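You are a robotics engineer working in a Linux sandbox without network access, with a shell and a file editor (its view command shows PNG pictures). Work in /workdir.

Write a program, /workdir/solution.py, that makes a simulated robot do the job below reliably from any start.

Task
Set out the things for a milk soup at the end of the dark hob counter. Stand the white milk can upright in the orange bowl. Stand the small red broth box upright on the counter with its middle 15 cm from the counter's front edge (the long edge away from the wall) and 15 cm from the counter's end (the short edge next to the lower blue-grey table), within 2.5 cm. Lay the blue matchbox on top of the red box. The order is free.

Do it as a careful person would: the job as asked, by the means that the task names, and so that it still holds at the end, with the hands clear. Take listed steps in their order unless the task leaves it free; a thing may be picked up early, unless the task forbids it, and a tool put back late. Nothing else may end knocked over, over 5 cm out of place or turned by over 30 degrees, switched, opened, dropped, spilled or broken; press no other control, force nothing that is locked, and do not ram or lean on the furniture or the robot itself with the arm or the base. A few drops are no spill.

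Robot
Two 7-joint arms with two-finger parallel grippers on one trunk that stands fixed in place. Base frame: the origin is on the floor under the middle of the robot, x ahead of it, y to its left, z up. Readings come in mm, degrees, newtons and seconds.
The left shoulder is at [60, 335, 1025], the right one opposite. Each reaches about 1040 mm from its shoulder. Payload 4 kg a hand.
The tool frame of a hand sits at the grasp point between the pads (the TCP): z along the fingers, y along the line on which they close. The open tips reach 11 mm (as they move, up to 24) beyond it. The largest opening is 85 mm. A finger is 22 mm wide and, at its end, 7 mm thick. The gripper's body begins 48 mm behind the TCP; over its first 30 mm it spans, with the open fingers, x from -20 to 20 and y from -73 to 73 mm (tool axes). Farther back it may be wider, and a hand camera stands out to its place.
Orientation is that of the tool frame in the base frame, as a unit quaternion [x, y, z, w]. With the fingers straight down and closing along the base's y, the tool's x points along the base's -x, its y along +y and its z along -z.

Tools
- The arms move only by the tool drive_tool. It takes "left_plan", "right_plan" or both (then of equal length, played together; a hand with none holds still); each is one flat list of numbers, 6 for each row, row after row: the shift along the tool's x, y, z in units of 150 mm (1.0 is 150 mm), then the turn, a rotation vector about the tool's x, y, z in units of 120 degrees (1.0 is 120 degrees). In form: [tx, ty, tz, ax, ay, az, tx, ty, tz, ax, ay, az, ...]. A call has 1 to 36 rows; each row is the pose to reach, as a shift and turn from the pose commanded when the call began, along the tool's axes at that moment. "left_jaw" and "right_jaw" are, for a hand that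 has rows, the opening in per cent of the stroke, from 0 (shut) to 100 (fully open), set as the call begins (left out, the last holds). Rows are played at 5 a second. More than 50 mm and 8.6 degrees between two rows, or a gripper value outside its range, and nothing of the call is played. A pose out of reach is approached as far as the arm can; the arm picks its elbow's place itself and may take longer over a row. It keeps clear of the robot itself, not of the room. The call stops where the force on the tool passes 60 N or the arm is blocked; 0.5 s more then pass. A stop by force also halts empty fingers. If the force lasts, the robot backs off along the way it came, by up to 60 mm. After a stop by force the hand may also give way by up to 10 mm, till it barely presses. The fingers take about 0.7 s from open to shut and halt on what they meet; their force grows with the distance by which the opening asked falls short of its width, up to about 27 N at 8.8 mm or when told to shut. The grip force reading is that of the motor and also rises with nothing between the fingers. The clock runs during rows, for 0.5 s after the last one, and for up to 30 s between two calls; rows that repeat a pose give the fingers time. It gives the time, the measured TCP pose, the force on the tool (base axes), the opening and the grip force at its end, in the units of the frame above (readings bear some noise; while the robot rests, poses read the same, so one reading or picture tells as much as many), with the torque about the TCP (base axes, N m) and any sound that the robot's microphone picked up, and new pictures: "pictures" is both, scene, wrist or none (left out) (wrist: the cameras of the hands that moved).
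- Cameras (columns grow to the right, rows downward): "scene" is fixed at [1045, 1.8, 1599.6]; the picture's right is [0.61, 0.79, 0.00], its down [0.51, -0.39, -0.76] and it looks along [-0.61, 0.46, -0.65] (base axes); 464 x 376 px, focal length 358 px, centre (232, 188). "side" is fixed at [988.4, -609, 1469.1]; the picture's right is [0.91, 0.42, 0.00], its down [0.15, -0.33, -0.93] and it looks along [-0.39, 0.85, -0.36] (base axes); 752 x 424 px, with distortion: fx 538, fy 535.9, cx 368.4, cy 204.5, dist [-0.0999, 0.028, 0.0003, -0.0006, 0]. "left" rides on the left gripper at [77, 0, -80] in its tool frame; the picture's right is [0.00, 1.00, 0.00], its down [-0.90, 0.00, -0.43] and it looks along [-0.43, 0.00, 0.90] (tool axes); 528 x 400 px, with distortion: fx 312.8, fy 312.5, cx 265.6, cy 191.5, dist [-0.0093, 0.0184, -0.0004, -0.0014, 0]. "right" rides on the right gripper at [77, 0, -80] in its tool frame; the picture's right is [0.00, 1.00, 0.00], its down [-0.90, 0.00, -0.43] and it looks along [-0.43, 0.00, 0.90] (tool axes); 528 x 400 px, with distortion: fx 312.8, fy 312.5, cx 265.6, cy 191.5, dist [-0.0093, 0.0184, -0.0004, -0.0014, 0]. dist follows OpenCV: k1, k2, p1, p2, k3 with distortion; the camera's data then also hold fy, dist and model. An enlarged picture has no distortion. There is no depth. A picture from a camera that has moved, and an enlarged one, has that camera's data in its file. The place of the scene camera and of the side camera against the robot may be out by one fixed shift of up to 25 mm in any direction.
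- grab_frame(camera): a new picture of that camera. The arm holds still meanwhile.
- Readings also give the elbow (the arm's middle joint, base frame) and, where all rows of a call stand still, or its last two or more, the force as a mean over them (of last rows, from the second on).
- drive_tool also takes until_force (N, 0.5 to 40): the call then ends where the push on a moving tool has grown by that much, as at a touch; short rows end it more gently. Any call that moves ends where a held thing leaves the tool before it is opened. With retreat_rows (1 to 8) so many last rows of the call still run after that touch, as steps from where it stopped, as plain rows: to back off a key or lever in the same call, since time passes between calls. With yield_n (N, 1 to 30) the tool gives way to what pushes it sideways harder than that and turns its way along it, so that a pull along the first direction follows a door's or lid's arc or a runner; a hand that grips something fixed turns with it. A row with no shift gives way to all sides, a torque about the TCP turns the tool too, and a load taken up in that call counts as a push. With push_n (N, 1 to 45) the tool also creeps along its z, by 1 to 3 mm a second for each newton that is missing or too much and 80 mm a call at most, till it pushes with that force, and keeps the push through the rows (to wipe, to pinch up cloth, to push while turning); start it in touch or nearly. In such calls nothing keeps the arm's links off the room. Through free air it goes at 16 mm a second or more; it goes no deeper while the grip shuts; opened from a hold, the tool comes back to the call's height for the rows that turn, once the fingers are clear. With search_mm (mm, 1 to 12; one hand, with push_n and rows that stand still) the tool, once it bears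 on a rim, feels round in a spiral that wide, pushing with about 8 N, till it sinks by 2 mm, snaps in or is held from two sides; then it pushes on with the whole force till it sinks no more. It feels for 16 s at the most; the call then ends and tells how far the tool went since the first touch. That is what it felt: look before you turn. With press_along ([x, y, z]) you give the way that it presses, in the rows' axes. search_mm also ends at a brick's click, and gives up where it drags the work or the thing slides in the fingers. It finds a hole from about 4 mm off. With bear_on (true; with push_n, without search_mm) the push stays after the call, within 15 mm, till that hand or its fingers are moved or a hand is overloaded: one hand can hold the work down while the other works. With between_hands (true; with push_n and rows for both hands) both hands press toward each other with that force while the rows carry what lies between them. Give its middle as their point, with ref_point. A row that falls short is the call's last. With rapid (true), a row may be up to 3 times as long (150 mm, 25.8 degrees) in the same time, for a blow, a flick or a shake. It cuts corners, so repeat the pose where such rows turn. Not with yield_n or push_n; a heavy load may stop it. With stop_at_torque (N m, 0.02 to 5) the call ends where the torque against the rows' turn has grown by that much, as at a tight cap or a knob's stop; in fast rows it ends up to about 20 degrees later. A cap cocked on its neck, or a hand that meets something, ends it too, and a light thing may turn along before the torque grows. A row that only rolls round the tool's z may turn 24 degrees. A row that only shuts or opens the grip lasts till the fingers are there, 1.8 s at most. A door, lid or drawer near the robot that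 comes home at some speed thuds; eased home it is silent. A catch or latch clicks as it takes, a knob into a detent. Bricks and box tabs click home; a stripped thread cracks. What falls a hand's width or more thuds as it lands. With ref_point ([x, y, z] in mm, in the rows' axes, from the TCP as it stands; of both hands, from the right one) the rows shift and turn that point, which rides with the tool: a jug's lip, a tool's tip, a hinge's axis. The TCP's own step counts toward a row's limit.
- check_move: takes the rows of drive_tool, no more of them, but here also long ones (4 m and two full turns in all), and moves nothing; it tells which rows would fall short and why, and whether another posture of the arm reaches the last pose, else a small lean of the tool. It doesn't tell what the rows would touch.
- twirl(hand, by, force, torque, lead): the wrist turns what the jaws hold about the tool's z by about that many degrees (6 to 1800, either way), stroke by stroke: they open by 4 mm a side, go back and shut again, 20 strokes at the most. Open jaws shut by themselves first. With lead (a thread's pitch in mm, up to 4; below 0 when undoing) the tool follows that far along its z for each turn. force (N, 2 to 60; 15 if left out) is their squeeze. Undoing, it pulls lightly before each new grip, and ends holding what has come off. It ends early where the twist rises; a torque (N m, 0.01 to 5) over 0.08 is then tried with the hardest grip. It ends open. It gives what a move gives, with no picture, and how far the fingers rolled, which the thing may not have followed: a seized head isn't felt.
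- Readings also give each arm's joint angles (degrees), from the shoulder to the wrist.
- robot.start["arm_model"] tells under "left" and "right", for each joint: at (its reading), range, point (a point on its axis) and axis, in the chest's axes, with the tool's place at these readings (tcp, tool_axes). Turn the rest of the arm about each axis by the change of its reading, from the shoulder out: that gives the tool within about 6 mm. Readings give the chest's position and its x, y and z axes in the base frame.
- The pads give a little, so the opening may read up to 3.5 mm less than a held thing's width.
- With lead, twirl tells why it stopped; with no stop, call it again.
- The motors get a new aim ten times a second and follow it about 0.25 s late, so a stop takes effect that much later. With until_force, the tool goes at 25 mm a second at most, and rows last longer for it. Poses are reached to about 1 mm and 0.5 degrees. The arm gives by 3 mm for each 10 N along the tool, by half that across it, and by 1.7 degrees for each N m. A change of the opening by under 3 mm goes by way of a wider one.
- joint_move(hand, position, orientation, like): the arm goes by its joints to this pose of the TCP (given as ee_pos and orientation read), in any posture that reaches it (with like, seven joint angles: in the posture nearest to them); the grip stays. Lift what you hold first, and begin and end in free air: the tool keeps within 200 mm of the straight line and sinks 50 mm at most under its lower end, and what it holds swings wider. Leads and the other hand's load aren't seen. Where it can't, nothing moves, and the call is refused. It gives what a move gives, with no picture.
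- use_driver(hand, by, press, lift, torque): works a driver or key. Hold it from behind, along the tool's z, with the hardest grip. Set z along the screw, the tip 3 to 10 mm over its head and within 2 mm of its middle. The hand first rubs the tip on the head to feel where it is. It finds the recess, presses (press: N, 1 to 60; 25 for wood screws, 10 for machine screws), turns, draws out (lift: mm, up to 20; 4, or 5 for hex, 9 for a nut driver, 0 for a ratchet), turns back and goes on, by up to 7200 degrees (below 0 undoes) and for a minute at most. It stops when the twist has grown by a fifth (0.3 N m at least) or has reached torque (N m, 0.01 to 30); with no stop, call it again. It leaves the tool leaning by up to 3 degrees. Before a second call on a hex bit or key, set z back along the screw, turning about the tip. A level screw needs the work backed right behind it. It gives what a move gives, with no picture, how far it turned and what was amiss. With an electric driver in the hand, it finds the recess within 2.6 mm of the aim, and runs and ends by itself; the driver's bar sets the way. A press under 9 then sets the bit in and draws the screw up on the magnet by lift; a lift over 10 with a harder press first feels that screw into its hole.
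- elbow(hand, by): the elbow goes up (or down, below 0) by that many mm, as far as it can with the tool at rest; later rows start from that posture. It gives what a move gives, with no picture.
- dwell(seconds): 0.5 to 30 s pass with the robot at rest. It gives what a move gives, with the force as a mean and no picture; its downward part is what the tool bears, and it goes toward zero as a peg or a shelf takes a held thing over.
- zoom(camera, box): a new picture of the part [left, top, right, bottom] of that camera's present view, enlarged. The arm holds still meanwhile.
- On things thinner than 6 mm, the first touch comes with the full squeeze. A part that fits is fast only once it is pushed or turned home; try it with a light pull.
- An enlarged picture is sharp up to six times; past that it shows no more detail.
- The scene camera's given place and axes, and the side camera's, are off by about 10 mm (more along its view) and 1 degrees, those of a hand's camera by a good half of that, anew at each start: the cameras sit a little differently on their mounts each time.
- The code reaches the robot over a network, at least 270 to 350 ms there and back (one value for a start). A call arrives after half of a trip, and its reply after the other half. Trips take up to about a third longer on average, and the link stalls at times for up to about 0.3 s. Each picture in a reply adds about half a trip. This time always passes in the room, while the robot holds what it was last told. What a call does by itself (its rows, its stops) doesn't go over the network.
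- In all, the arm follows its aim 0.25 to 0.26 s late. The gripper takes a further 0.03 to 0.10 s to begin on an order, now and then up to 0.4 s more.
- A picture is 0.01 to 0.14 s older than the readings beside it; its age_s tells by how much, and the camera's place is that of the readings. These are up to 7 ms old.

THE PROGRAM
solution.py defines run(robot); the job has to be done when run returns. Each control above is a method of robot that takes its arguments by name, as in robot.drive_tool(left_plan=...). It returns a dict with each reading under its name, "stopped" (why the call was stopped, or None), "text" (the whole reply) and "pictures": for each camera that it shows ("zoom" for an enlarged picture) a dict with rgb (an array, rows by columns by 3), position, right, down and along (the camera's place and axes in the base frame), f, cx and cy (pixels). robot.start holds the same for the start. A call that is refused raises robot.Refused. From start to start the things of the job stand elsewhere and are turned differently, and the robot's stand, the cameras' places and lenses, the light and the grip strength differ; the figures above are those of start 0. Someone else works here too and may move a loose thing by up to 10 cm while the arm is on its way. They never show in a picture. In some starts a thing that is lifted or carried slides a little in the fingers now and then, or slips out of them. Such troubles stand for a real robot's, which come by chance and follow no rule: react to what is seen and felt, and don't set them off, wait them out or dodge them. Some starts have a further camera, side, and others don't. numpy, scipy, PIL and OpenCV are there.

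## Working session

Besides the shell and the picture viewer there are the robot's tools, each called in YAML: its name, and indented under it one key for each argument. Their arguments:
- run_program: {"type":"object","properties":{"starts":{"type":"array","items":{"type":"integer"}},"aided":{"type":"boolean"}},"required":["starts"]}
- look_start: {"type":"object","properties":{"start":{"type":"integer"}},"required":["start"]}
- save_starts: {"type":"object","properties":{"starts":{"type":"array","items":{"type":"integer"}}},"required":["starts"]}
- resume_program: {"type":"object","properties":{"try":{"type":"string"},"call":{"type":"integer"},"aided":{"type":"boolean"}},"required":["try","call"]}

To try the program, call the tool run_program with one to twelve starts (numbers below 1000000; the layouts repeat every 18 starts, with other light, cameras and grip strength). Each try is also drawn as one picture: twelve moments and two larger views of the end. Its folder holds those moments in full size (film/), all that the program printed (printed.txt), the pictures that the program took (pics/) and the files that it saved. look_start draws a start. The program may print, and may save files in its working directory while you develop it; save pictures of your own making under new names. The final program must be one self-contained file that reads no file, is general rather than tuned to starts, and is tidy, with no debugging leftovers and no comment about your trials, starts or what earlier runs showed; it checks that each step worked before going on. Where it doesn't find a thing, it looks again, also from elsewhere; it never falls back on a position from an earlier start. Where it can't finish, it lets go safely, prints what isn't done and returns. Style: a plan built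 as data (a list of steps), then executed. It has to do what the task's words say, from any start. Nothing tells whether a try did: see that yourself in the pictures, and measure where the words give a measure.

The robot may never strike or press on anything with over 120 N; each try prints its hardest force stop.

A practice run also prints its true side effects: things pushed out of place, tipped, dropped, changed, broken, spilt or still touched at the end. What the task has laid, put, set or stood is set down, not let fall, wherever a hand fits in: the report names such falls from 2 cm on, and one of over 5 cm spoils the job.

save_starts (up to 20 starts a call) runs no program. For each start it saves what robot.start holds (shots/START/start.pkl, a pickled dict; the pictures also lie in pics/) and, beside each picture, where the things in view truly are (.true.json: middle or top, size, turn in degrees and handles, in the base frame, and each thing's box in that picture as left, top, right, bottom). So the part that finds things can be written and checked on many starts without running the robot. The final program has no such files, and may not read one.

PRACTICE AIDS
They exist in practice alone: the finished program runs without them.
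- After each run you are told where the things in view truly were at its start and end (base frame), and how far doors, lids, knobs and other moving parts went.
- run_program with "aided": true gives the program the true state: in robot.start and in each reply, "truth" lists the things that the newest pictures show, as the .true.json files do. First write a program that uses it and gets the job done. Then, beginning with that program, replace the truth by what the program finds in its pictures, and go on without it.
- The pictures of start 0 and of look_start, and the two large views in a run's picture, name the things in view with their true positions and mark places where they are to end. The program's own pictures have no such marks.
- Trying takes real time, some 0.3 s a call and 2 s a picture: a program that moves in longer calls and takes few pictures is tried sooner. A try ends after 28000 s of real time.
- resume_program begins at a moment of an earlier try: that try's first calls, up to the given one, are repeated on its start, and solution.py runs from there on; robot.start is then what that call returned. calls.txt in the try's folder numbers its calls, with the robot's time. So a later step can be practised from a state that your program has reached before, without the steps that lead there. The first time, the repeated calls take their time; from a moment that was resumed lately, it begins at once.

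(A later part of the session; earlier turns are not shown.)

```bash
cd /workdir && cat dev/parts/1_head.py dev/parts/2_vision.py
```

```text
"""Sets out the things for a milk soup: can in the bowl, broth box on its spot, matchbox on top.

Lengths are in mm and angles in degrees. A pose is a 4 x 4 matrix in the base frame.
The counter's own frame sits in its front corner, with x toward the wall and y along the
front edge, away from the end.
"""
import itertools
from collections import namedtuple
from functools import lru_cache

import cv2
import numpy as np
from scipy import ndimage
from scipy.optimize import least_squares
from scipy.spatial.transform import Rotation

# ---------------------------------------------------------------- the job and the things

SPOT = (150.0, 150.0)  # the broth box's middle, from the front edge and from the end

# The plan: each step is a method of Job with its arguments.
PREPARATION = [("clear_hands",), ("find_things",), ("calibrate",), ("find_corner",), ("feel_counter",)]
TASK = [("put", "can", "bowl"), ("put", "broth", "spot"), ("put", "match", "broth")]
FINISH = [("clear_hands",)]
TRIES, ROUNDS = 8, 3
TOLERANCE = {"bowl": 7.0, "spot": 12.0, "broth": 9.0}

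CALIBRATION_LOOKS = [  # thing, distance, slant from the vertical, roll
    ("bowl", 380, 0, -65), ("agar", 340, 25, 0), ("broth", 270, 0, -70),
    ("match", 360, 35, 0), ("match", 260, 0, 70), ("bowl", 300, 5, 65),
]

# size: length, width and height. foot: a round thing's radius at its foot.
# colour: hue, its spread and the least saturation. tips: the axes it can tip over about.
Kind = namedtuple("Kind", "label size foot colour tips")
KINDS = {
    "bowl": Kind("orange bowl", (150, 150, 62), 40, (23, 9, 0.62), ""),
    "broth": Kind("red broth box", (70, 30, 50), 0, (2, 9, 0.58), "xy"),
    "match": Kind("blue matchbox", (55, 36, 16), 0, (212, 14, 0.48), "x"),
    "agar": Kind("pink box", (75, 30, 100), 0, (340, 13, 0.28), ""),
    "can": Kind("white milk can", (74, 74, 100), 37, None, "y"),
}
BOWL_FLOOR = 4.0
USUAL_WORKTOP = 900.0  # only the first guess of a height that is then measured
COUNTER_DEPTH = 670.0
FREE_LENGTH = 460.0  # bare counter between the end and the hob
HOB_HEIGHT = 50.0
TABLE_CLUTTER = 115.0  # how far the things on the lower table may rise above the counter
SAFE_HEIGHT = 135.0  # an empty hand travels this high, over all things wherever they stand
CARRY_HEIGHT, CARRY_MARGIN = 22.0, 12.0  # a load travels this far over the counter and from things
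SAG_ALLOWANCE = 15.0  # and higher by this over things, in case it slides down in the fingers

HANDS = ("left", "right")
SIDE = {"left": 1, "right": -1}
UPPER_ARM, FOREARM, WRIST_TO_TCP = 420.8, 314.4, 309.5
STROKE = 85.0
OUT_OF_REACH = 25.0
UP = np.array([0.0, 0.0, 1.0])
FINGERS_DOWN = np.diag([1.0, -1.0, -1.0, 1.0])


class Setback(Exception):
    """An action did not work out; the step that asked for it may look again and retry."""


# ---------------------------------------------------------------- geometry

def shift(offset):
    offset = np.asarray(offset, float)
    pose = np.tile(np.eye(4), offset.shape[:-1] + (1, 1))
    pose[..., :3, 3] = offset
    return pose


def turn(axis, degrees):
    axis = np.eye(3)["xyz".index(axis)] if isinstance(axis, str) else axis
    return swing(np.asarray(degrees, float)[..., None] * axis)


def swing(vector):
    """The pose that only turns, by a rotation vector in degrees."""
    pose = shift(np.zeros(np.shape(vector)))
    pose[..., :3, :3] = Rotation.from_rotvec(vector, degrees=True).as_matrix()
    return pose


def place(pose):
    return pose[..., :3, 3]


def attitude(pose):
    return shift(-place(pose)) @ pose


def carried(pose, points):
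    """Points given in the frame of a pose (or of many), in the base frame."""
    return points @ np.swapaxes(pose[..., :3, :3], -1, -2) + place(pose)[..., None, :]


def seen_from(pose, points):
    return (points - place(pose)) @ pose[:3, :3]


def length(vector):
    return np.linalg.norm(vector, axis=-1)


def unit(vector):
    return vector / np.maximum(length(vector), 1e-9)[..., None]


def bearing(vector):
    return np.degrees(np.arctan2(vector[..., 1], vector[..., 0]))


def wrap(degrees):
    return (degrees + 180) % 360 - 180


def apart(a, b):
    """The distance and the angle between two poses."""
    cosine = (np.einsum("...ij,...ij", a[..., :3, :3], b[..., :3, :3]) - 1) / 2
    return length(place(a) - place(b)), np.degrees(np.arccos(np.clip(cosine, -1, 1)))


def ramp(value, low, high):
    return np.clip((value - low) / (high - low), 0, 1)


def half_size(name):
    return np.array(KINDS[name].size) / 2


def half_height(name, pose):
    """How far a thing reaches below its middle when it is turned like this."""
    half, up = half_size(name), np.abs(pose[2, :3])
    if KINDS[name].foot:
        return half[2] * up[2] + half[0] * length(up[:2])
    return half @ up


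def resting(name, pose, level):
    """The same pose, raised or lowered so that the thing rests at this level."""
    return shift(UP * (level + half_height(name, pose) - pose[2, 3])) @ pose


def rest_attitudes(name):
    return [np.eye(4)] + [turn(axis, 90) for axis in KINDS[name].tips]


@lru_cache
def rings(name):
    """The corners of a thing's bottom and top, anticlockwise."""
    half, foot = half_size(name), KINDS[name].foot
    if not foot:
        corners = np.array([[1, 1, 0], [-1, 1, 0], [-1, -1, 0], [1, -1, 0]]) * half
        return corners - UP * half, corners + UP * half
    circle = turn("z", np.arange(0, 360, 10))[:, :3, 0]
    return circle * foot - UP * half, circle * half + UP * half


def block(low, high, spacing):
    """Points on the faces of a box."""
    axes = [np.linspace(a, b, int(np.ceil(abs(b - a) / spacing)) + 1) for a, b in zip(low, high)]
    points = np.array(list(itertools.product(*axes)))
    return points[(np.isclose(points, low) | np.isclose(points, high)).any(1)]


@lru_cache
def skin(name):
    """Points on a thing's surface."""
    half = half_size(name)
    if not KINDS[name].foot:
        return block(-half, half, 8)
    low, high = rings(name)
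    layers = list(np.linspace(low, high, 12))
    if name == "can":
        layers += [ring * (part, part, 1) for ring in (low, high) for part in (0.2, 0.45, 0.72)]
    return np.vstack(layers)


def distance_to(name, pose, points):
    """Signed distance from points to a thing; of the bowl only the upper part counts as hollow."""
    half, foot = half_size(name), KINDS[name].foot
    local = seen_from(pose, points)
    if foot:
        radius, height = length(local[..., :2]), local[..., 2]
        excess = np.stack([radius - half[0], np.abs(height) - half[2]], -1)
    else:
        excess = np.abs(local) - half
    distance = length(np.maximum(excess, 0)) + np.minimum(excess.max(-1), 0)
    if name == "bowl":
        slope = (half[0] - foot) / (2 * half[2])
        flank = (radius - half[0] - 3 + slope * (half[2] - height)) / np.hypot(1, slope)
        hollow = np.minimum(-flank - 7, height - half[2] + 25)
        distance = np.maximum(distance, np.maximum(flank, hollow))
    return distance


def finger_advance(gap):
    """How far the fingertips have moved forward from their fully open place."""
    return np.sqrt(57.15 ** 2 - (gap / 2 - 4.9) ** 2) - 43.0


@lru_cache
def finger_points(gap):
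    y, z = gap / 2, finger_advance(gap)
    finger = np.vstack([
        block((-11, y, z - 3), (11, y + 7.5, z + 11), 7.5),
        block((-11, y, z - 27), (11, y + 13, z - 3), 8),
        block((-19, y + 1, z - 40), (19, y + 15, z - 28), 10),
        block((-15, y + 15, z - 48), (15, y + 31, z - 33), 8),
    ])
    link = block((-15, -6, 0), (15, 6, 0), 15)
    links = [link + p for p in np.linspace((0, y + 26, z - 48), (0, 55 + gap / 10, -68 - gap / 4), 5)]
    finger = np.vstack([finger] + links)
    return np.vstack([finger, finger * (1, -1, 1)])


@lru_cache
def hand_points(gap):
    """Points on the fingers, gripper body, wrist and cameras, in the tool frame."""
    circle = turn("z", np.arange(0, 360, 30))[:, :3, 0]
    return np.vstack([
        finger_points(gap),
        block((-20, -min(gap / 2, 30), -78), (20, min(gap / 2, 30), -48), 11),
        np.vstack([circle * 46 - UP * z for z in range(82, 311, 25)]),
        block((-66, -20, -142), (-40, 20, -92), 20),
        block((58, -18, -125), (108, 18, -70), 19),
        block((40, -50, -195), (88, 50, -140), 28),
    ])


# ---------------------------------------------------------------- pictures

# match: how well the visible outline agrees with the picture. seen: the share that is visible.
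Fit = namedtuple("Fit", "pose match seen score")
NOT_FOUND = Fit(None, 0.0, 0.0, -1.0)
GOOD_MATCH = 0.5
FLAT = np.eye(3)[:2]
ZERO, NO_TURN = np.zeros((1, 3)), np.eye(4)[None]


def camera_pose(picture):
    pose = shift(picture["position"])
    pose[:3, :3] = np.transpose([picture[axis] for axis in ("right", "down", "along")])
    return pose


class View:
    """One picture with its camera; `mounts` holds the corrections of the cameras' poses."""

    def __init__(self, camera, picture, mounts, robot_balls):
        self.camera, self.mounts, self.robot_balls = camera, mounts, robot_balls
        self.focal = picture["f"]
        self.lens = np.array([[self.focal, 0, picture["cx"]],
                              [0, picture.get("fy", self.focal), picture["cy"]], [0, 0, 1.0]])
        self.given = camera_pose(picture)
        distortion = np.array(picture.get("dist", np.zeros(5)), float)
        self.rgb = cv2.undistort(np.ascontiguousarray(picture["rgb"], np.uint8), self.lens, distortion)
        filled = cv2.undistort(np.ones(self.rgb.shape[:2], np.float32), self.lens, distortion)
        self.inside = ndimage.binary_erosion(filled > 0.99, iterations=3)

    @property
    def logs(self):
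        return np.log(np.float32(self.rgb) / 255 + 0.04)

    @property
    def pose(self):
        return corrected(self.given, self.mounts.get(self.camera, np.zeros(6)))

    def project(self, points, pose=None):
        """Pixels and depths of points in the base frame."""
        local = seen_from(self.pose if pose is None else pose, points)
        depth = np.maximum(local[..., 2], 1.0)
        return local[..., :2] / depth[..., None] * self.lens.diagonal()[:2] + self.lens[:2, 2], depth

    def on_level(self, pixel, level):
        pose = self.pose
        ray = pose[:3, :3] @ np.linalg.solve(self.lens, [*pixel, 1.0])
        return place(pose) + ray * (level - pose[2, 3]) / min(ray[2], -1e-3)

    def sample(self, image, pixels, how=cv2.INTER_LINEAR):
        pixels = np.float32(np.clip(pixels, -9, 9999))
        return cv2.remap(image, pixels[..., 0], pixels[..., 1], how, borderValue=0)

    def depth_map(self, things):
        """How near the robot or one of these things comes to the camera at each pixel."""
        balls = [self.robot_balls] + [np.c_[carried(pose, skin(name)), np.full(len(skin(name)), 5)]
                                      for name, pose in things.items()]
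        balls = np.vstack(balls)
        pixels, depth = self.project(balls[:, :3])
        nearest = np.full(self.inside.shape, 1e4, np.float32)
        for i in np.argsort(-depth):
            if depth[i] > 25 and np.abs(pixels[i]).max() < 2000:
                radius = int(self.focal * balls[i, 3] / depth[i] + 2)
                cv2.circle(nearest, (int(pixels[i, 0]), int(pixels[i, 1])), radius, depth[i], -1)
        return nearest * self.inside

    @lru_cache(maxsize=12)
    def cue(self, name, blur=0.0):
        """Per pixel: whiteness and either the thing's colour or, for the can, all colours."""
        if blur:
            return cv2.GaussianBlur(self.cue(name), (0, 0), blur)
        logs = self.logs
        if KINDS[name].colour is None:
            return np.dstack([logs.min(2), logs])
        hue, saturation, value = cv2.split(cv2.cvtColor(np.float32(self.rgb) / 255, cv2.COLOR_RGB2HSV))
        own, spread, least = KINDS[name].colour
        colour = (ramp(np.abs(wrap(hue - own)), spread + 3, spread - 3)
                  * ramp(saturation, least - 0.14, least + 0.14) * ramp(value, 0.12, 0.4))
        return np.dstack([logs.min(2), np.float32(colour)])


def corrected(camera_pose, mount):
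    return camera_pose @ shift(mount[:3]) @ swing(mount[3:])


def outline(view, name, pose, count=96):
    """Points along a thing's outline, their outward normals in the picture, and which are on a lid."""
    low, high = rings(name)
    next_low, next_high = np.roll(low, -1, 0), np.roll(high, -1, 0)
    eye = seen_from(pose, place(view.pose))
    facing = np.sum(np.cross(next_low - low, high - low) * (eye - low), 1) > 0
    edges = [(a, b, False) for a, b in np.stack([low, high], 1)[facing != np.roll(facing, 1)]]
    for ring, following, shown in ((high, next_high, eye[2] > high[0, 2]), (low, next_low, eye[2] < low[0, 2])):
        lid = shown and name == "can"
        edges += [(a, b, lid) for a, b in np.stack([ring, following], 1)[(facing != shown) | lid]]
    starts, ends, on_lid = (np.array(column) for column in zip(*edges))
    first, last = (view.project(carried(pose, points))[0] for points in (starts, ends))
    normals = unit(last - first) @ [[0, 1], [-1, 0]]
    normals *= np.sign(np.sum(normals * (first - view.project(place(pose))[0]), 1))[:, None]
    run = np.r_[0, np.cumsum(length(last - first) + 1e-6)]
    position = np.interp((np.arange(count) + 0.5) / count * run[-1], run, np.arange(len(run)))
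    edge = position.astype(int)
    points = starts[edge] + (ends - starts)[edge] * (position - edge)[:, None]
    return points, normals[edge], on_lid[edge]


def best_nearby(view, name, pose, depth_map, grain, offsets, turns):
    """The best among the poses that differ from this one by an offset and a turn."""
    points, normals, on_lid = outline(view, name, pose)
    poses = (shift(place(pose) + offsets)[:, None] @ (turns @ attitude(pose))).reshape(-1, 4, 4)
    pixels, depth = view.project(carried(poses, points))
    per_mm = view.focal / np.median(depth)
    swell = np.linspace(-1, 1, 5) * (0.5 + 1.7 * per_mm) if grain < 3 else [0]
    pixels = np.vstack([pixels + normals * more for more in swell])
    poses, depth = np.vstack([poses] * len(swell)), np.vstack([depth] * len(swell))
    blur = 2 ** (round(2 * np.log2(np.clip(max(grain, 1) * per_mm, 1.4, 32))) / 2)
    cue = view.cue(name, 0.7 * blur)
    step = view.sample(cue, pixels - normals * 1.5 * blur) - view.sample(cue, pixels + normals * 1.5 * blur)
    paler = np.tanh(step[..., 0] / 0.6)
    if name == "can":
        contrast = np.where(on_lid, np.tanh(length(step[..., 1:]) / 0.7), paler)
    else:
        contrast = step[..., 1] if name == "bowl" else np.maximum(step[..., 1], 0.6 * paler - 0.1)
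    visible = view.sample(depth_map, pixels, cv2.INTER_NEAREST) > depth + 2
    scores = np.where(visible, contrast, 0.3).mean(1)
    scores -= 1e-5 * length(place(poses) - place(pose))
    best = scores.argmax()
    match = contrast[best, visible[best]].mean() if visible[best].any() else 0.0
    return Fit(poses[best], match, visible[best].mean(), scores[best])


def grid(directions, reach, step):
    steps = np.arange(-round(reach / step), round(reach / step) + 1) * step
    return np.array(list(itertools.product(steps, repeat=len(directions)))) @ directions


def refine(view, name, pose, depth_map, coarsest=4):
    """Slides and turns a thing on its level until its outline fits best."""
    spins = KINDS[name].foot and abs(pose[2, 2]) > 0.99
    angles = np.zeros(1) if spins else np.degrees(np.arange(-2, 3) / 2 / half_size(name).max())
    for grain in (g for g in (8, 4, 2, 1, 0.5) if g <= coarsest):
        for _ in range(4):
            fit = best_nearby(view, name, pose, depth_map, grain,
                              grid(FLAT, grain, grain / 2), turn("z", angles * grain))
            settled = np.allclose(fit.pose, pose)
            pose = fit.pose
            if settled:
                break
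    return fit


def patches(view, name, level):
    """Where, on this level, the largest patches of a thing's colour lie."""
    mask = cv2.morphologyEx(np.uint8(view.cue(name)[..., 1] > 0.45), cv2.MORPH_CLOSE, np.ones((5, 5)))
    _, _, stats, centres = cv2.connectedComponentsWithStats(mask)
    found = []
    for area, centre in sorted(zip(stats[1:, cv2.CC_STAT_AREA], centres[1:].tolist()), reverse=True):
        point = view.on_level(centre, level)
        real_area = area * (view.project(point)[1] / view.focal) ** 2
        if area > 20 and 0.08 < real_area / np.prod(np.sort(KINDS[name].size)[1:]) < 3:
            found.append(point)
    return found


def search(view, name, seeds, depth_map, attitudes, span):
    """The best fit, in any of these attitudes, near any seed: a point on the level it rests on."""
    found = []
    for rank, rest in enumerate(attitudes):
        headings = [0] if KINDS[name].foot and rank == 0 else range(0, 180, 15)
        rough = [best_nearby(view, name, resting(name, shift(seed) @ turn("z", heading) @ rest, seed[2]),
                             depth_map, 6, grid(FLAT, span, 6), NO_TURN)
                 for seed in seeds for heading in headings]
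        for fit in sorted(rough, key=lambda f: -f.score)[:4]:
            found.append(refine(view, name, fit.pose, depth_map))
    return found


def stray_colour(view, name, pose):
    """How much of a thing's colour lies just outside its outline, as a share of the area inside."""
    if KINDS[name].colour is None:
        return 0.0
    pixels, depth = view.project(carried(pose, np.vstack(rings(name))))
    outside = np.ones(view.inside.shape, np.uint8)
    cv2.fillConvexPoly(outside, cv2.convexHull(np.int32(np.clip(pixels, -3000, 3000))), 0)
    away = (cv2.distanceTransform(outside, cv2.DIST_L2, 3) - 1.5) * depth.mean() / view.focal
    stray = (away > 2) & (away < 22) & (view.cue(name)[..., 1] > 0.55)
    return min(stray.sum() / max((outside == 0).sum(), 1), 0.3)


def right_way_up(view, pose):
    """A toppled broth box's pose, turned so that its white strip is at the left end of its face."""
    facing = np.sign(seen_from(pose, place(view.pose))[1])
    strip = block((26, 15, -15), (31, 15, 15), 3) * (facing, facing, 1)
    left, right = (view.sample(view.cue("broth"), view.project(carried(pose, points))[0][None])[..., 0].mean()
                   for points in (strip, strip * (-1, 1, 1)))
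    return pose if left >= right else pose @ turn("x", 180)


def sightings(view, things):
    """For each thing that a view shows whole: (view, name, height over the counter, pixel) of its middle."""
    found = []
    for name, pose in things.items():
        others = {other: where for other, where in things.items() if other != name}
        fit = refine(view, name, pose, view.depth_map(others), 8)
        if fit.seen > 0.85 and fit.match > GOOD_MATCH:
            rim = half_size(name)[2] if name == "bowl" else 0
            found.append((view, name, half_height(name, pose) + rim, view.project(place(fit.pose) + UP * rim)[0]))
    return found


def adjust(seen, worktop, doubt):
    """Camera corrections, the counter's height and the landmarks' places that fit all sightings.

    `doubt` is how far off the given height may be. Gives also each sighting's miss in mm.
    """
    cameras = sorted({view.camera for view, *_ in seen})
    marks = {mark: view.on_level(pixel, worktop + height)[:2] for view, mark, height, pixel in seen}
    spread = np.tile([6, 6, 6, 0.6, 0.6, 0.6], len(cameras))

    def unpack(x):
        mounts = dict(zip(cameras, x[1:1 + len(spread)].reshape(-1, 6)))
        return mounts, x[0], dict(zip(marks, x[1 + len(spread):].reshape(-1, 2)))

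    def misses(x):
        mounts, level, places = unpack(x)
        fixes = {camera: corrected(np.eye(4), mount) for camera, mount in mounts.items()}
        out = []
        for view, mark, height, pixel in seen:
            expected, depth = view.project(np.r_[places[mark], level + height], view.given @ fixes[view.camera])
            out.append((expected - pixel) * depth / view.focal)
        return np.array(out)

    def residuals(x):
        miss = misses(x) / 0.7
        miss /= (1 + length(miss)[:, None] ** 2 / 4) ** 0.25
        return np.r_[miss.ravel(), x[1:1 + len(spread)] / spread, (x[0] - worktop) / doubt]

    start = np.r_[worktop, np.zeros(len(spread)), np.ravel(list(marks.values()))]
    solved = least_squares(residuals, start, x_scale="jac", max_nfev=40).x
    return *unpack(solved), length(misses(solved))
```

```bash
cd /workdir && cat dev/parts/3_corner.py dev/parts/4_arms.py
```

```text
# ---------------------------------------------------------------- the counter's corner

MAP_CELL, MAP_CELLS = 3.0, 520
MAP_MIDDLE = np.array([550.0, 0.0, 0.0])
ROBOT_FRONT = 240.0  # no counter can begin nearer to the robot's middle than this


def map_frame(yaw, level):
    """The pose of the first cell of a square map of the work area that is turned by yaw."""
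    half = MAP_CELL * (MAP_CELLS - 1) / 2
    return shift(MAP_MIDDLE + UP * level) @ turn("z", yaw) @ shift((-half, -half, 0))


def map_cells():
    steps = np.arange(MAP_CELLS) * MAP_CELL
    return np.dstack([*np.meshgrid(steps, steps), np.zeros((MAP_CELLS, MAP_CELLS))])


def edge_map(view, level, things):
    """Per cell: the doubled direction of the edge that a view shows there, and whether it is seen."""
    pixels, depth = view.project(carried(map_frame(0, level), map_cells()))
    nearest = view.sample(view.depth_map(things), pixels, cv2.INTER_NEAREST)
    seen = np.float32(ndimage.binary_erosion(nearest > depth, iterations=2))
    top = view.sample(cv2.GaussianBlur(view.logs, (0, 0), 1.2 if view.camera in HANDS else 0.7), pixels)
    dx, dy = (cv2.Sobel(top, -1, *order, scale=1 / 8) for order in ((1, 0), (0, 1)))
    products = np.dstack([(dx * dx - dy * dy).mean(2), 2 * (dx * dy).mean(2), (dx * dx + dy * dy).mean(2)])
    cosine, sine, strength = cv2.split(cv2.GaussianBlur(products, (0, 0), 0.8))
    return np.array([cosine, sine]) / (strength + 0.03 ** 2) * seen, seen


def best_corner(views, level, things):
    """The counter frame whose two edges the views agree on best, and each edge's support from 0 to 1.

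    Edges of the floor, the table or the robot lie lower, so different views put them in different cells.
    """
    sums = squares = count = 0
    for view in views:
        direction, seen = edge_map(view, level, things)
        sums, squares, count = sums + direction, squares + direction[:, None] * direction, count + seen
    pairs = count * (count - 0.9)  # a view paired with itself counts a tenth
    agreement = (sums[:, None] * sums - 0.9 * squares) / np.maximum(pairs, 0.1)
    trust = pairs / (pairs + 1)
    cells, run = map_cells(), int(FREE_LENGTH / MAP_CELL)
    places = np.array([place(pose) for pose in things.values()])

    def along(values, axis):
        return ndimage.uniform_filter1d(values, run, axis, mode="constant", origin=-(run // 2))

    def judge(yaw):
        frame, doubled = map_frame(yaw, level), np.float32(turn("z", 2 * yaw)[:2, 0])
        to_map = (np.linalg.inv(map_frame(0, level)) @ frame)[:2, [0, 1, 3]] / (1, 1, MAP_CELL)
        agreed = np.einsum("i,j,ij...", doubled, doubled, agreement).clip(0)
        layers = np.dstack([agreed * np.sign(np.einsum("i,i...", doubled, sums)), trust])
        edges, weight = cv2.split(cv2.warpAffine(layers, to_map, trust.shape, flags=cv2.WARP_INVERSE_MAP | 1))
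        front, end = (along(((sign * edges).clip(0) - 0.1) * weight, axis) for axis, sign in enumerate((1, -1)))
        inside = seen_from(frame, places)[:, :2]
        lowest = np.maximum(inside.max(0) - (COUNTER_DEPTH + 40, FREE_LENGTH + 120),
                            (seen_from(frame, np.zeros(3))[0] + ROBOT_FRONT, -np.inf))
        possible = ((cells[..., :2] > lowest) & (cells[..., :2] < inside.min(0))).all(2)
        scores = np.where(possible, front + end, -1)
        best = np.unravel_index(scores.argmax(), scores.shape)
        support = [0.1 + line[best] / max(along(weight, axis)[best], 0.25) for axis, line in enumerate((front, end))]
        return scores[best], frame @ shift(cells[best]), support

    rough = max((judge(yaw)[0], yaw) for yaw in np.arange(-90, 90, 1.5))[1]
    return max((judge(rough + more) for more in np.arange(-1, 1.1, 0.25)), key=lambda found: found[0])[1:]


# ---------------------------------------------------------------- the arms

def to_state(pose):
    """Place, lean of the fingers from straight down (a rotation vector) and heading of a tool."""
    fingers = pose[..., :3, 2]
    lean = unit(np.cross(-UP, fingers)) * np.degrees(np.arccos(np.clip(-fingers[..., 2:], -1, 1)))
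    heading = bearing((swing(-lean) @ pose)[..., :3, 0])
    return np.concatenate([place(pose), lean, heading[..., None]], -1)


def from_state(state):
    return shift(state[..., :3]) @ swing(state[..., 3:6]) @ turn("z", state[..., 6]) @ FINGERS_DOWN


def timed(states, step):
    """One state for each row along a path, starting and ending gently."""
    change = np.diff(states, axis=0)
    effort = np.maximum(length(change[:, :3]) / step, (length(change[:, 3:6]) + np.abs(change[:, 6])) / 7.5)
    run = np.r_[0, np.cumsum(effort + 1e-6)]
    count = int(np.ceil(run[-1])) + 3
    speeds = np.minimum(1, np.minimum(np.arange(1, count + 1), np.arange(count, 0, -1)) * 0.4)
    moments = np.cumsum(speeds) / speeds.sum() * run[-1]
    return np.transpose([np.interp(moments, run, column) for column in states.T])


class Arms:
    """The robot's readings, cameras and plain moves."""

    def __init__(self, robot):
        self.robot, self.readings, self.mounts = robot, robot.start, {}
        self.fixed_cameras = [c for c in ("scene", "side") if c in robot.start["pictures"]]
        chest = np.array(robot.start["chest position"])
        self.shoulders = {hand: chest + (60, 335 * SIDE[hand], 0) for hand in HANDS}
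        self.eyes = {hand: np.linalg.inv(self.pose(hand)) @ camera_pose(robot.start["pictures"][hand])
                     for hand in HANDS}

    def pose(self, hand):
        turned = Rotation.from_quat(self.readings[hand + "_orientation"]).as_rotvec(degrees=True)
        return shift(self.readings[hand + "_ee_pos"]) @ swing(turned)

    def gap(self, hand):
        return int(np.clip(round(self.readings[hand + "_finger_gap"]), 0, STROKE))

    def balls(self, camera):
        """Balls (x, y, z, radius) that cover the parts of the robot that may block a camera's view."""
        parts = []
        for hand in HANDS:
            tool, elbow = self.pose(hand), self.readings[hand + "_elbow"]
            if hand == camera:
                parts.append((carried(tool, finger_points(self.gap(hand))), 5))
            else:
                wrist = carried(tool, -UP[None] * WRIST_TO_TCP)[0]
                parts += [(carried(tool, hand_points(self.gap(hand))), 16),
                          (np.linspace(self.shoulders[hand], elbow, 12), 55), (np.linspace(elbow, wrist, 10), 55)]
        return np.vstack([np.c_[points, np.full(len(points), radius)] for points, radius in parts])

    def view(self, camera):
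        picture = self.robot.grab_frame(camera=camera)["pictures"][camera]
        return View(camera, picture, self.mounts, self.balls(camera))

    def strain(self, hand, tools):
        """How awkward these tool poses are for an arm: 0 is easy, from OUT_OF_REACH on they won't do."""
        fingers = tools[..., :3, 2]
        wrist = place(tools) - WRIST_TO_TCP * fingers - self.shoulders[hand]
        span, outward = length(wrist), unit(wrist)
        along = np.minimum((UPPER_ARM ** 2 - FOREARM ** 2 + span ** 2) / (2 * span), UPPER_ARM)[..., None]
        elbow = outward * along + unit(UP - outward * outward[..., 2:]) * np.sqrt(UPPER_ARM ** 2 - along ** 2)
        bend = np.degrees(np.arccos(np.clip(np.sum(unit(wrist - elbow) * fingers, -1), -1, 1)))
        twist = np.abs(wrap(to_state(tools)[..., 6] - bearing(wrist)))
        across = -SIDE[hand] * tools[..., 1, 3]
        limits = ((span, 650, 725), (span, 390, 330), (bend, 98, 116), (bend, 30, 8), (twist, 90, 160), (across, 280, 380))
        return OUT_OF_REACH * sum(ramp(*limit) ** 3 for limit in limits) + (twist / 150) ** 2

    def line(self, hand, goal):
        """States from the tool's present pose to a goal, with the wrist never turned past its stop."""
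        ends = to_state(np.array([self.pose(hand), goal]))
        outward = bearing(ends[:, :3] - self.shoulders[hand])
        twists = np.array([-SIDE[hand] * self.readings[hand + "_joint angles"][6], 0])
        if abs(wrap(ends[1, 6] - ends[0, 6])) < 10:
            twists[1] = twists[0]
        ends[:, 6] = outward + twists + wrap(ends[:, 6] - outward - twists)
        return np.linspace(*ends, int(length(ends[1, :3] - ends[0, :3]) / 15 + np.ptp(ends[:, 6]) / 15) + 3)

    def drive(self, hand, states, step, opening=None, touch=None, settle=2):
        """Follows a path; tells whether it ended early at a touch of that many newtons."""
        poses = from_state(timed(states, step))
        poses = np.vstack([poses] + [poses[-1:]] * settle)
        options = {} if opening is None else {hand + "_jaw": float(min(100, 100 * opening / STROKE))}
        options.update({} if touch is None else {"until_force": touch})
        origin = self.pose(hand)
        for part in np.array_split(poses, max(len(poses) // 36, int(np.ptp(states[:, 6]) / 170)) + 1):
            moves = np.linalg.inv(origin) @ part
            rows = np.c_[place(moves) / 150, Rotation.from_matrix(moves[:, :3, :3]).as_rotvec(degrees=True) / 120]
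            try:
                self.readings = self.robot.drive_tool(**{hand + "_plan": rows.ravel().tolist()}, **options)
            except self.robot.Refused as refusal:
                raise Setback(f"a move was refused: {refusal}")
            stopped = self.readings["stopped"]
            if stopped and touch and "as was asked" in stopped:
                return True
            if stopped:
                raise Setback(f"the {hand} hand was stopped: {stopped}")
            origin = part[-1]
        return False

    def check_arrival(self, hand, goal):
        distance, angle = apart(self.pose(hand), goal)
        if distance > 8 or angle > 4:
            raise Setback(f"the {hand} hand fell short by {distance:.0f} mm and {angle:.0f} degrees")

    def move(self, hand, goal, step, **options):
        touched = self.drive(hand, self.line(hand, goal), step, **options)
        if not touched:
            self.check_arrival(hand, goal)
        return touched

    def set_jaws(self, hand, opening):
        self.move(hand, self.pose(hand), 1, opening=opening)
```

```bash
cd /workdir && cat dev/parts/5_plan.py
```

```text
# ---------------------------------------------------------------- what is where

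class Kitchen:
    """Where the counter and the things are believed to be."""

    def __init__(self):
        self.level, self.counter, self.things = USUAL_WORKTOP, None, {}

    def without(self, name):
        return {other: pose for other, pose in self.things.items() if other != name}

    def on_counter(self, point):
        if self.counter is None:
            return 200 < point[0] < 1150 and abs(point[1]) < 850
        x, y, _ = seen_from(self.counter, point)
        return -20 < x < COUNTER_DEPTH + 20 and -20 < y < FREE_LENGTH + 150

    def counter_places(self, xs, ys):
        return carried(self.counter, np.array(list(itertools.product(xs, ys, [0.0]))))

    def wall_room(self, points):
        if self.counter is None:
            return np.full(points.shape[:-2], np.inf)
        return COUNTER_DEPTH - seen_from(self.counter, points)[..., 0].max(-1)

    def room(self, points, ignoring=None):
        """How far each set of points stays from the things, the hob and what stands past the end."""
        distances = [distance_to(name, pose, points) for name, pose in self.without(ignoring).items()]
        if self.counter is not None:
            x, y, z = np.moveaxis(seen_from(self.counter, points), -1, 0)
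            distances += [np.maximum(z - HOB_HEIGHT, FREE_LENGTH - y), np.maximum(z - TABLE_CLUTTER, y + 40)]
        return np.min(distances, (0, -1)) if distances else np.full(points.shape[:-2], np.inf)

    def lifts_to_clear(self, points, load):
        """How far each set of points on a hand, with its load if any, must rise to pass safely."""
        lifts = np.maximum(self.level + (CARRY_HEIGHT if load else SAFE_HEIGHT) - points[..., 2].min(1), 0)
        tight = np.ones(len(points), bool)
        while tight.any():
            sagged = points[tight] + UP * (lifts[tight, None, None] - SAG_ALLOWANCE)
            tight[tight] = self.room(sagged, load) < CARRY_MARGIN
            lifts += 6 * tight
        return lifts

    def seat(self, where):
        """The middle of the surface that is to carry a thing."""
        if where == "spot":
            return self.counter @ shift((*SPOT, 0))
        pose = self.things[where]
        height = BOWL_FLOOR - half_height(where, pose) if where == "bowl" else half_height(where, pose)
        return shift(place(pose) + UP * height) @ turn("z", bearing(pose[:3, 0]))

    def goals(self, name, where):
        """The poses in which a thing may end there."""
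        seat = self.seat(where)
        turns = turn("z", (0, 180) if name == "match" else range(0, 360, 15))
        if name == "match":
            turns = np.vstack([turns, turns @ turn("x", 180)])
        return seat @ shift(UP * half_size(name)[2]) @ turns

    def rests_on(self, name, where, within):
        if name not in self.things or where not in self.things and where != "spot":
            return False
        pose = self.things[name]
        offset = place(pose) - UP * half_height(name, pose) - place(self.seat(where))
        return length(offset[:2]) < within and abs(offset[2]) < 6

    def in_place(self, name, where):
        return self.rests_on(name, where, TOLERANCE[where]) and abs(self.things[name][2, 2]) > 0.98

    def free_places(self, name):
        """Poses in which a thing can be set down for the time being, well away from all else."""
        spot = place(self.seat("spot"))
        points = [point for point in self.counter_places(range(100, 451, 70), range(90, 400, 70))
                  if name == "broth" or length(point - spot) > 120]
        points.sort(key=lambda point: -min(self.room(point[None] + UP * 50, name), 130))
        attitudes = [attitude(self.things[name])] + ([np.eye(4)] if self.things[name][2, 2] < 0.98 else [])
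        return np.array([resting(name, shift(point) @ turn("z", heading) @ rest, self.level)
                         for point in points[:5] for heading in range(0, 360, 30) for rest in attitudes])

    def find_in(self, view, name, near, reach=100):
        """A thing's best fit in a view: where it was, where its colour shows, or around a point."""
        blocked = view.depth_map(self.without(name))
        if KINDS[name].colour:
            lift = UP * half_size(name)[2]
            seeds, span = [point - lift for point in patches(view, name, self.level + lift[2])], 30
        else:
            seeds, span = np.r_[near[:2], self.level] + grid(FLAT, reach, 100), 48
        seeds = [seed for seed in seeds if self.on_counter(seed)]
        fits = search(view, name, seeds[:4] if KINDS[name].colour else seeds, blocked, rest_attitudes(name), span)
        carrier = {"can": "bowl", "match": "broth"}.get(name)
        if carrier in self.things:
            fits += search(view, name, [place(self.seat(carrier))], blocked, [np.eye(4)], 18)
        fits = [fit._replace(score=fit.score - 0.1 * (abs(fit.pose[2, 2]) < 0.98)) for fit in fits]
        if name in self.things:
            fit = refine(view, name, self.things[name], blocked)
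            fits.append(fit._replace(score=fit.score + 0.03))
        fits = [fit._replace(score=fit.score - stray_colour(view, name, fit.pose)) for fit in fits if fit.seen > 0.25]
        fit = max(fits, key=lambda f: f.score, default=NOT_FOUND)
        if name == "broth" and fit.pose is not None and abs(fit.pose[2, 2]) < 0.5:
            fit = fit._replace(pose=right_way_up(view, fit.pose))
        return fit

    def still_there(self, view, name):
        """False when a view shows that a thing is no longer where it was."""
        known = self.things[name]
        if best_nearby(view, name, known, view.depth_map(self.without(name)), 2, ZERO, NO_TURN).seen < 0.3:
            return True
        fit = self.find_in(view, name, place(known), reach=0)
        return fit.match > 0.35 and length(place(fit.pose) - place(known)) < 12

    def notice_changes(self, view, besides):
        """Follows the coloured things that a view shows clearly in a new place."""
        for name in KINDS:
            if name not in besides and KINDS[name].colour:
                fit = self.find_in(view, name, None)
                if fit.match > 0.55 and fit.seen > 0.7:
                    if name not in self.things or length(place(fit.pose) - place(self.things[name])) > 8:
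                        self.things[name] = fit.pose


# ---------------------------------------------------------------- choosing how to hold and move

Grips = namedtuple("Grips", "tool width cost")  # tool: the tool's pose in the thing's frame
Move = namedtuple("Move", "hand tool width goal")


def opening_for(width):
    return int(min(width + 18, STROKE))


def hover(tools):
    """The pose from which the fingers go in, and to which they back out."""
    return shift(UP * 35) @ tools @ shift(-UP * 50)


@lru_cache
def grips(name):
    """All ways to hold a thing with the palm clear of it, each with a cost for being less secure."""
    half = half_size(name)
    found = []
    if name == "can":
        sides, twins = [np.eye(4)], turn("z", range(0, 360, 15))
        offsets = [(along, 0, 3) for along in range(-32, 33, 4)]
    else:
        sides, twins = [np.eye(4), turn("z", 90), turn("x", 90)], None
        offsets = itertools.product([0], range(-18, 19, 9), np.arange(0, 38, 1.5))
    along, aside, back = np.transpose(list(offsets))
    for side in sides:
        width = int(2 * half @ np.abs(side[:3, 1]).round())
        pitches = turn("y", np.arange(0, 360, 7.5 if name == "can" else 10))[:, None]
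        tools = (shift(UP * along[:, None]) @ side @ pitches @ shift(np.c_[aside, 0 * aside, -back])).reshape(-1, 4, 4)
        palm = np.vstack([block((-20, -30, -52), (20, 30, -48), 10), block((58, -18, -90), (108, 18, -70), 19)])
        pad = block((-11, 0, -24), (11, 0, 9), 3) + UP * finger_advance(width)
        if name == "can":
            cost = np.abs(np.tile(along, len(pitches))) / 10
        else:
            cover = ramp(distance_to(name, np.eye(4), carried(tools, pad)), 1.5, -1.5).mean(1)
            lever = np.abs(np.tile(aside, len(pitches)))
            cost = np.where(cover > 0.15, 0.8 / (cover + 0.01) + lever / 7 + width / 20, np.inf)
        usable = np.isfinite(cost) & (distance_to(name, np.eye(4), carried(tools, palm)).min(1) > 5)
        for twin in twins if name == "can" else side @ turn("z", (0, 180)) @ side.T:
            found.append((twin @ tools[usable], np.full(usable.sum(), width), cost[usable]))
    return Grips(*(np.concatenate(column) for column in zip(*found)))


class Planner:
    """Chooses poses and paths that the arms reach and that keep clear of everything."""

    def __init__(self, arms, kitchen):
        self.arms, self.kitchen = arms, kitchen
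        self.failed = []  # tool poses of moves that went wrong; others are tried first

    def look_pose(self, hand, body, target, distance, slant, roll):
        """The easiest tool pose from which the hand's camera sees a target beyond the fingers."""
        outward = bearing(target - self.arms.shoulders[hand])
        swerve, more_slant, farther = np.transpose(list(itertools.product(
            (0, -20, 20, -45, 45), (0, -10, 10, 20, 30, 40), (0, 40, 90))))
        sights = shift(target) @ turn("z", outward + swerve) @ turn("y", -slant - more_slant) @ FINGERS_DOWN
        eyes = sights @ shift(-UP * (distance + farther)[:, None]) @ turn("z", 90 + roll) @ turn("x", -12)
        tools = eyes @ np.linalg.inv(self.arms.eyes[hand])
        points = carried(tools, body)
        clear = (points[..., 2].min(1) > self.kitchen.level + SAFE_HEIGHT - 10) & (self.kitchen.wall_room(points) > 25)
        costs = self.arms.strain(hand, tools) + np.abs(swerve) / 20 + np.abs(more_slant) / 8 + farther / 30
        costs = np.where(clear, costs, np.inf)
        return costs.min(), tools[costs.argmin()]

    def route(self, hand, goal, body, load=None):
        """A path to a goal: over all things when empty, low and around them with a load."""
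        line, kitchen = self.arms.line(hand, goal), self.kitchen
        bow = np.outer(np.sin(np.linspace(0, np.pi, len(line))), unit(np.cross(UP, line[-1, :3] - line[0, :3])))
        options = []
        for detour in (0, -60, 60, -120, 120, -180, 180):
            path = line + np.c_[bow * detour, np.zeros((len(line), 4))]
            points = carried(from_state(path), body)
            lifts = ndimage.maximum_filter1d(kitchen.lifts_to_clear(points, load), 3)
            path[:, 2] += lifts
            cost = abs(detour) / 8 + lifts.mean() + 3 * self.arms.strain(hand, from_state(path)).max()
            cost += 10 * max(0, 10 - kitchen.wall_room(points).min())
            if load:
                cost += 3 * max(0, 70 - seen_from(kitchen.counter, path[:, :3])[:, :2].min())
            options.append((cost, path))
            if cost < 10:
                break
        return np.vstack([line[:1], min(options, key=lambda option: option[0])[1], line[-1:]])

    def reach_costs(self, hand, pose, holds):
        """Per grip: how hard it is for this hand to hold a thing in this pose."""
        costs = np.full(len(holds.cost), np.inf)
        rise = pose[2] @ holds.tool
        tilt = np.degrees(np.arccos(np.clip(-rise[:, 2], -1, 1)))
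        tips = rise[:, 3] + rise[:, 2] * (11 + finger_advance(holds.width)) - 11 * np.abs(rise[:, 0])
        fit = (np.abs(rise[:, 1]) < 0.1) & (tilt < 81) & (rise[:, 0] > -0.55) & (tips > self.kitchen.level + 2.5)
        if fit.any():
            tools = pose @ holds.tool[fit]
            strain = np.maximum(self.arms.strain(hand, tools), self.arms.strain(hand, hover(tools)))
            costs[fit] = np.where(strain < OUT_OF_REACH, strain + tilt[fit] / 35 - np.minimum(rise[fit, 0], 0), np.inf)
            for tool in self.failed:
                distance, angle = apart(tools, tool)
                costs[fit] += 1.5 * (distance < 25) * (angle < 20)
        return costs

    def crowding(self, name, tool, width):
        """A cost for how near the hand comes to anything else as it goes in and shuts."""
        points = np.vstack([carried(tool, hand_points(width)),
                            *carried(np.linspace(tool, hover(tool), 4), hand_points(opening_for(width)))])
        room = min(self.kitchen.room(points, name), self.kitchen.wall_room(points))
        if room < 2 or points[:, 2].min() < self.kitchen.level + 2:
            return np.inf
        return 10 * ramp(room, 14, 2) ** 2

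    def best_move(self, name, goals, hand_costs, goal_costs=0, holds=None):
        """The best hand, grip and goal to bring a thing to one of the goals; `holds` if it is held."""
        start, held, hands = self.kitchen.things[name], holds is not None, list(hand_costs)
        holds = holds if held else grips(name)
        picks = np.array([hand_costs[hand] + holds.cost + (0 if held else self.reach_costs(hand, start, holds))
                          for hand in hands])
        usable = np.isfinite(picks).any(0)
        holds = Grips(*(column[usable] for column in holds))
        costs = np.array([[self.reach_costs(hand, goal, holds) for hand in hands] for goal in goals]) + picks[:, usable]
        costs += np.reshape(goal_costs, (-1, 1, 1))

        @lru_cache(None)
        def crowding(goal, grip):
            return self.crowding(name, (start if goal is None else goals[goal]) @ holds.tool[grip], holds.width[grip])

        best, least = None, np.inf
        for index in np.argsort(costs, axis=None):
            goal, hand, grip = np.unravel_index(index, costs.shape)
            cost = costs[goal, hand, grip]
            if cost >= least or crowding.cache_info().currsize > (600 if best else 4000):
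                break
            cost += 0 if held else crowding(None, grip)
            if cost < least and cost + crowding(goal, grip) < least:
                least = cost + crowding(goal, grip)
                best = Move(hands[hand], holds.tool[grip], holds.width[grip], goals[goal])
        return best

    def move_by_stage(self, name, goals, hand_costs):
        """A move to a free place from which the goals can be reached with another grip."""
        holds, stages = grips(name), self.kitchen.free_places(name)
        onward = np.full(len(stages), np.inf)
        for hand in hand_costs:
            finish = holds.cost + np.min([self.reach_costs(hand, goal, holds) for goal in goals], 0)
            some = Grips(*(column[np.isfinite(finish)] for column in holds))
            costs = [self.reach_costs(hand, stage, some) + finish[np.isfinite(finish)] for stage in stages]
            onward = np.minimum(onward, np.min(costs, 1, initial=np.inf))
        return self.best_move(name, stages, hand_costs, onward)
```

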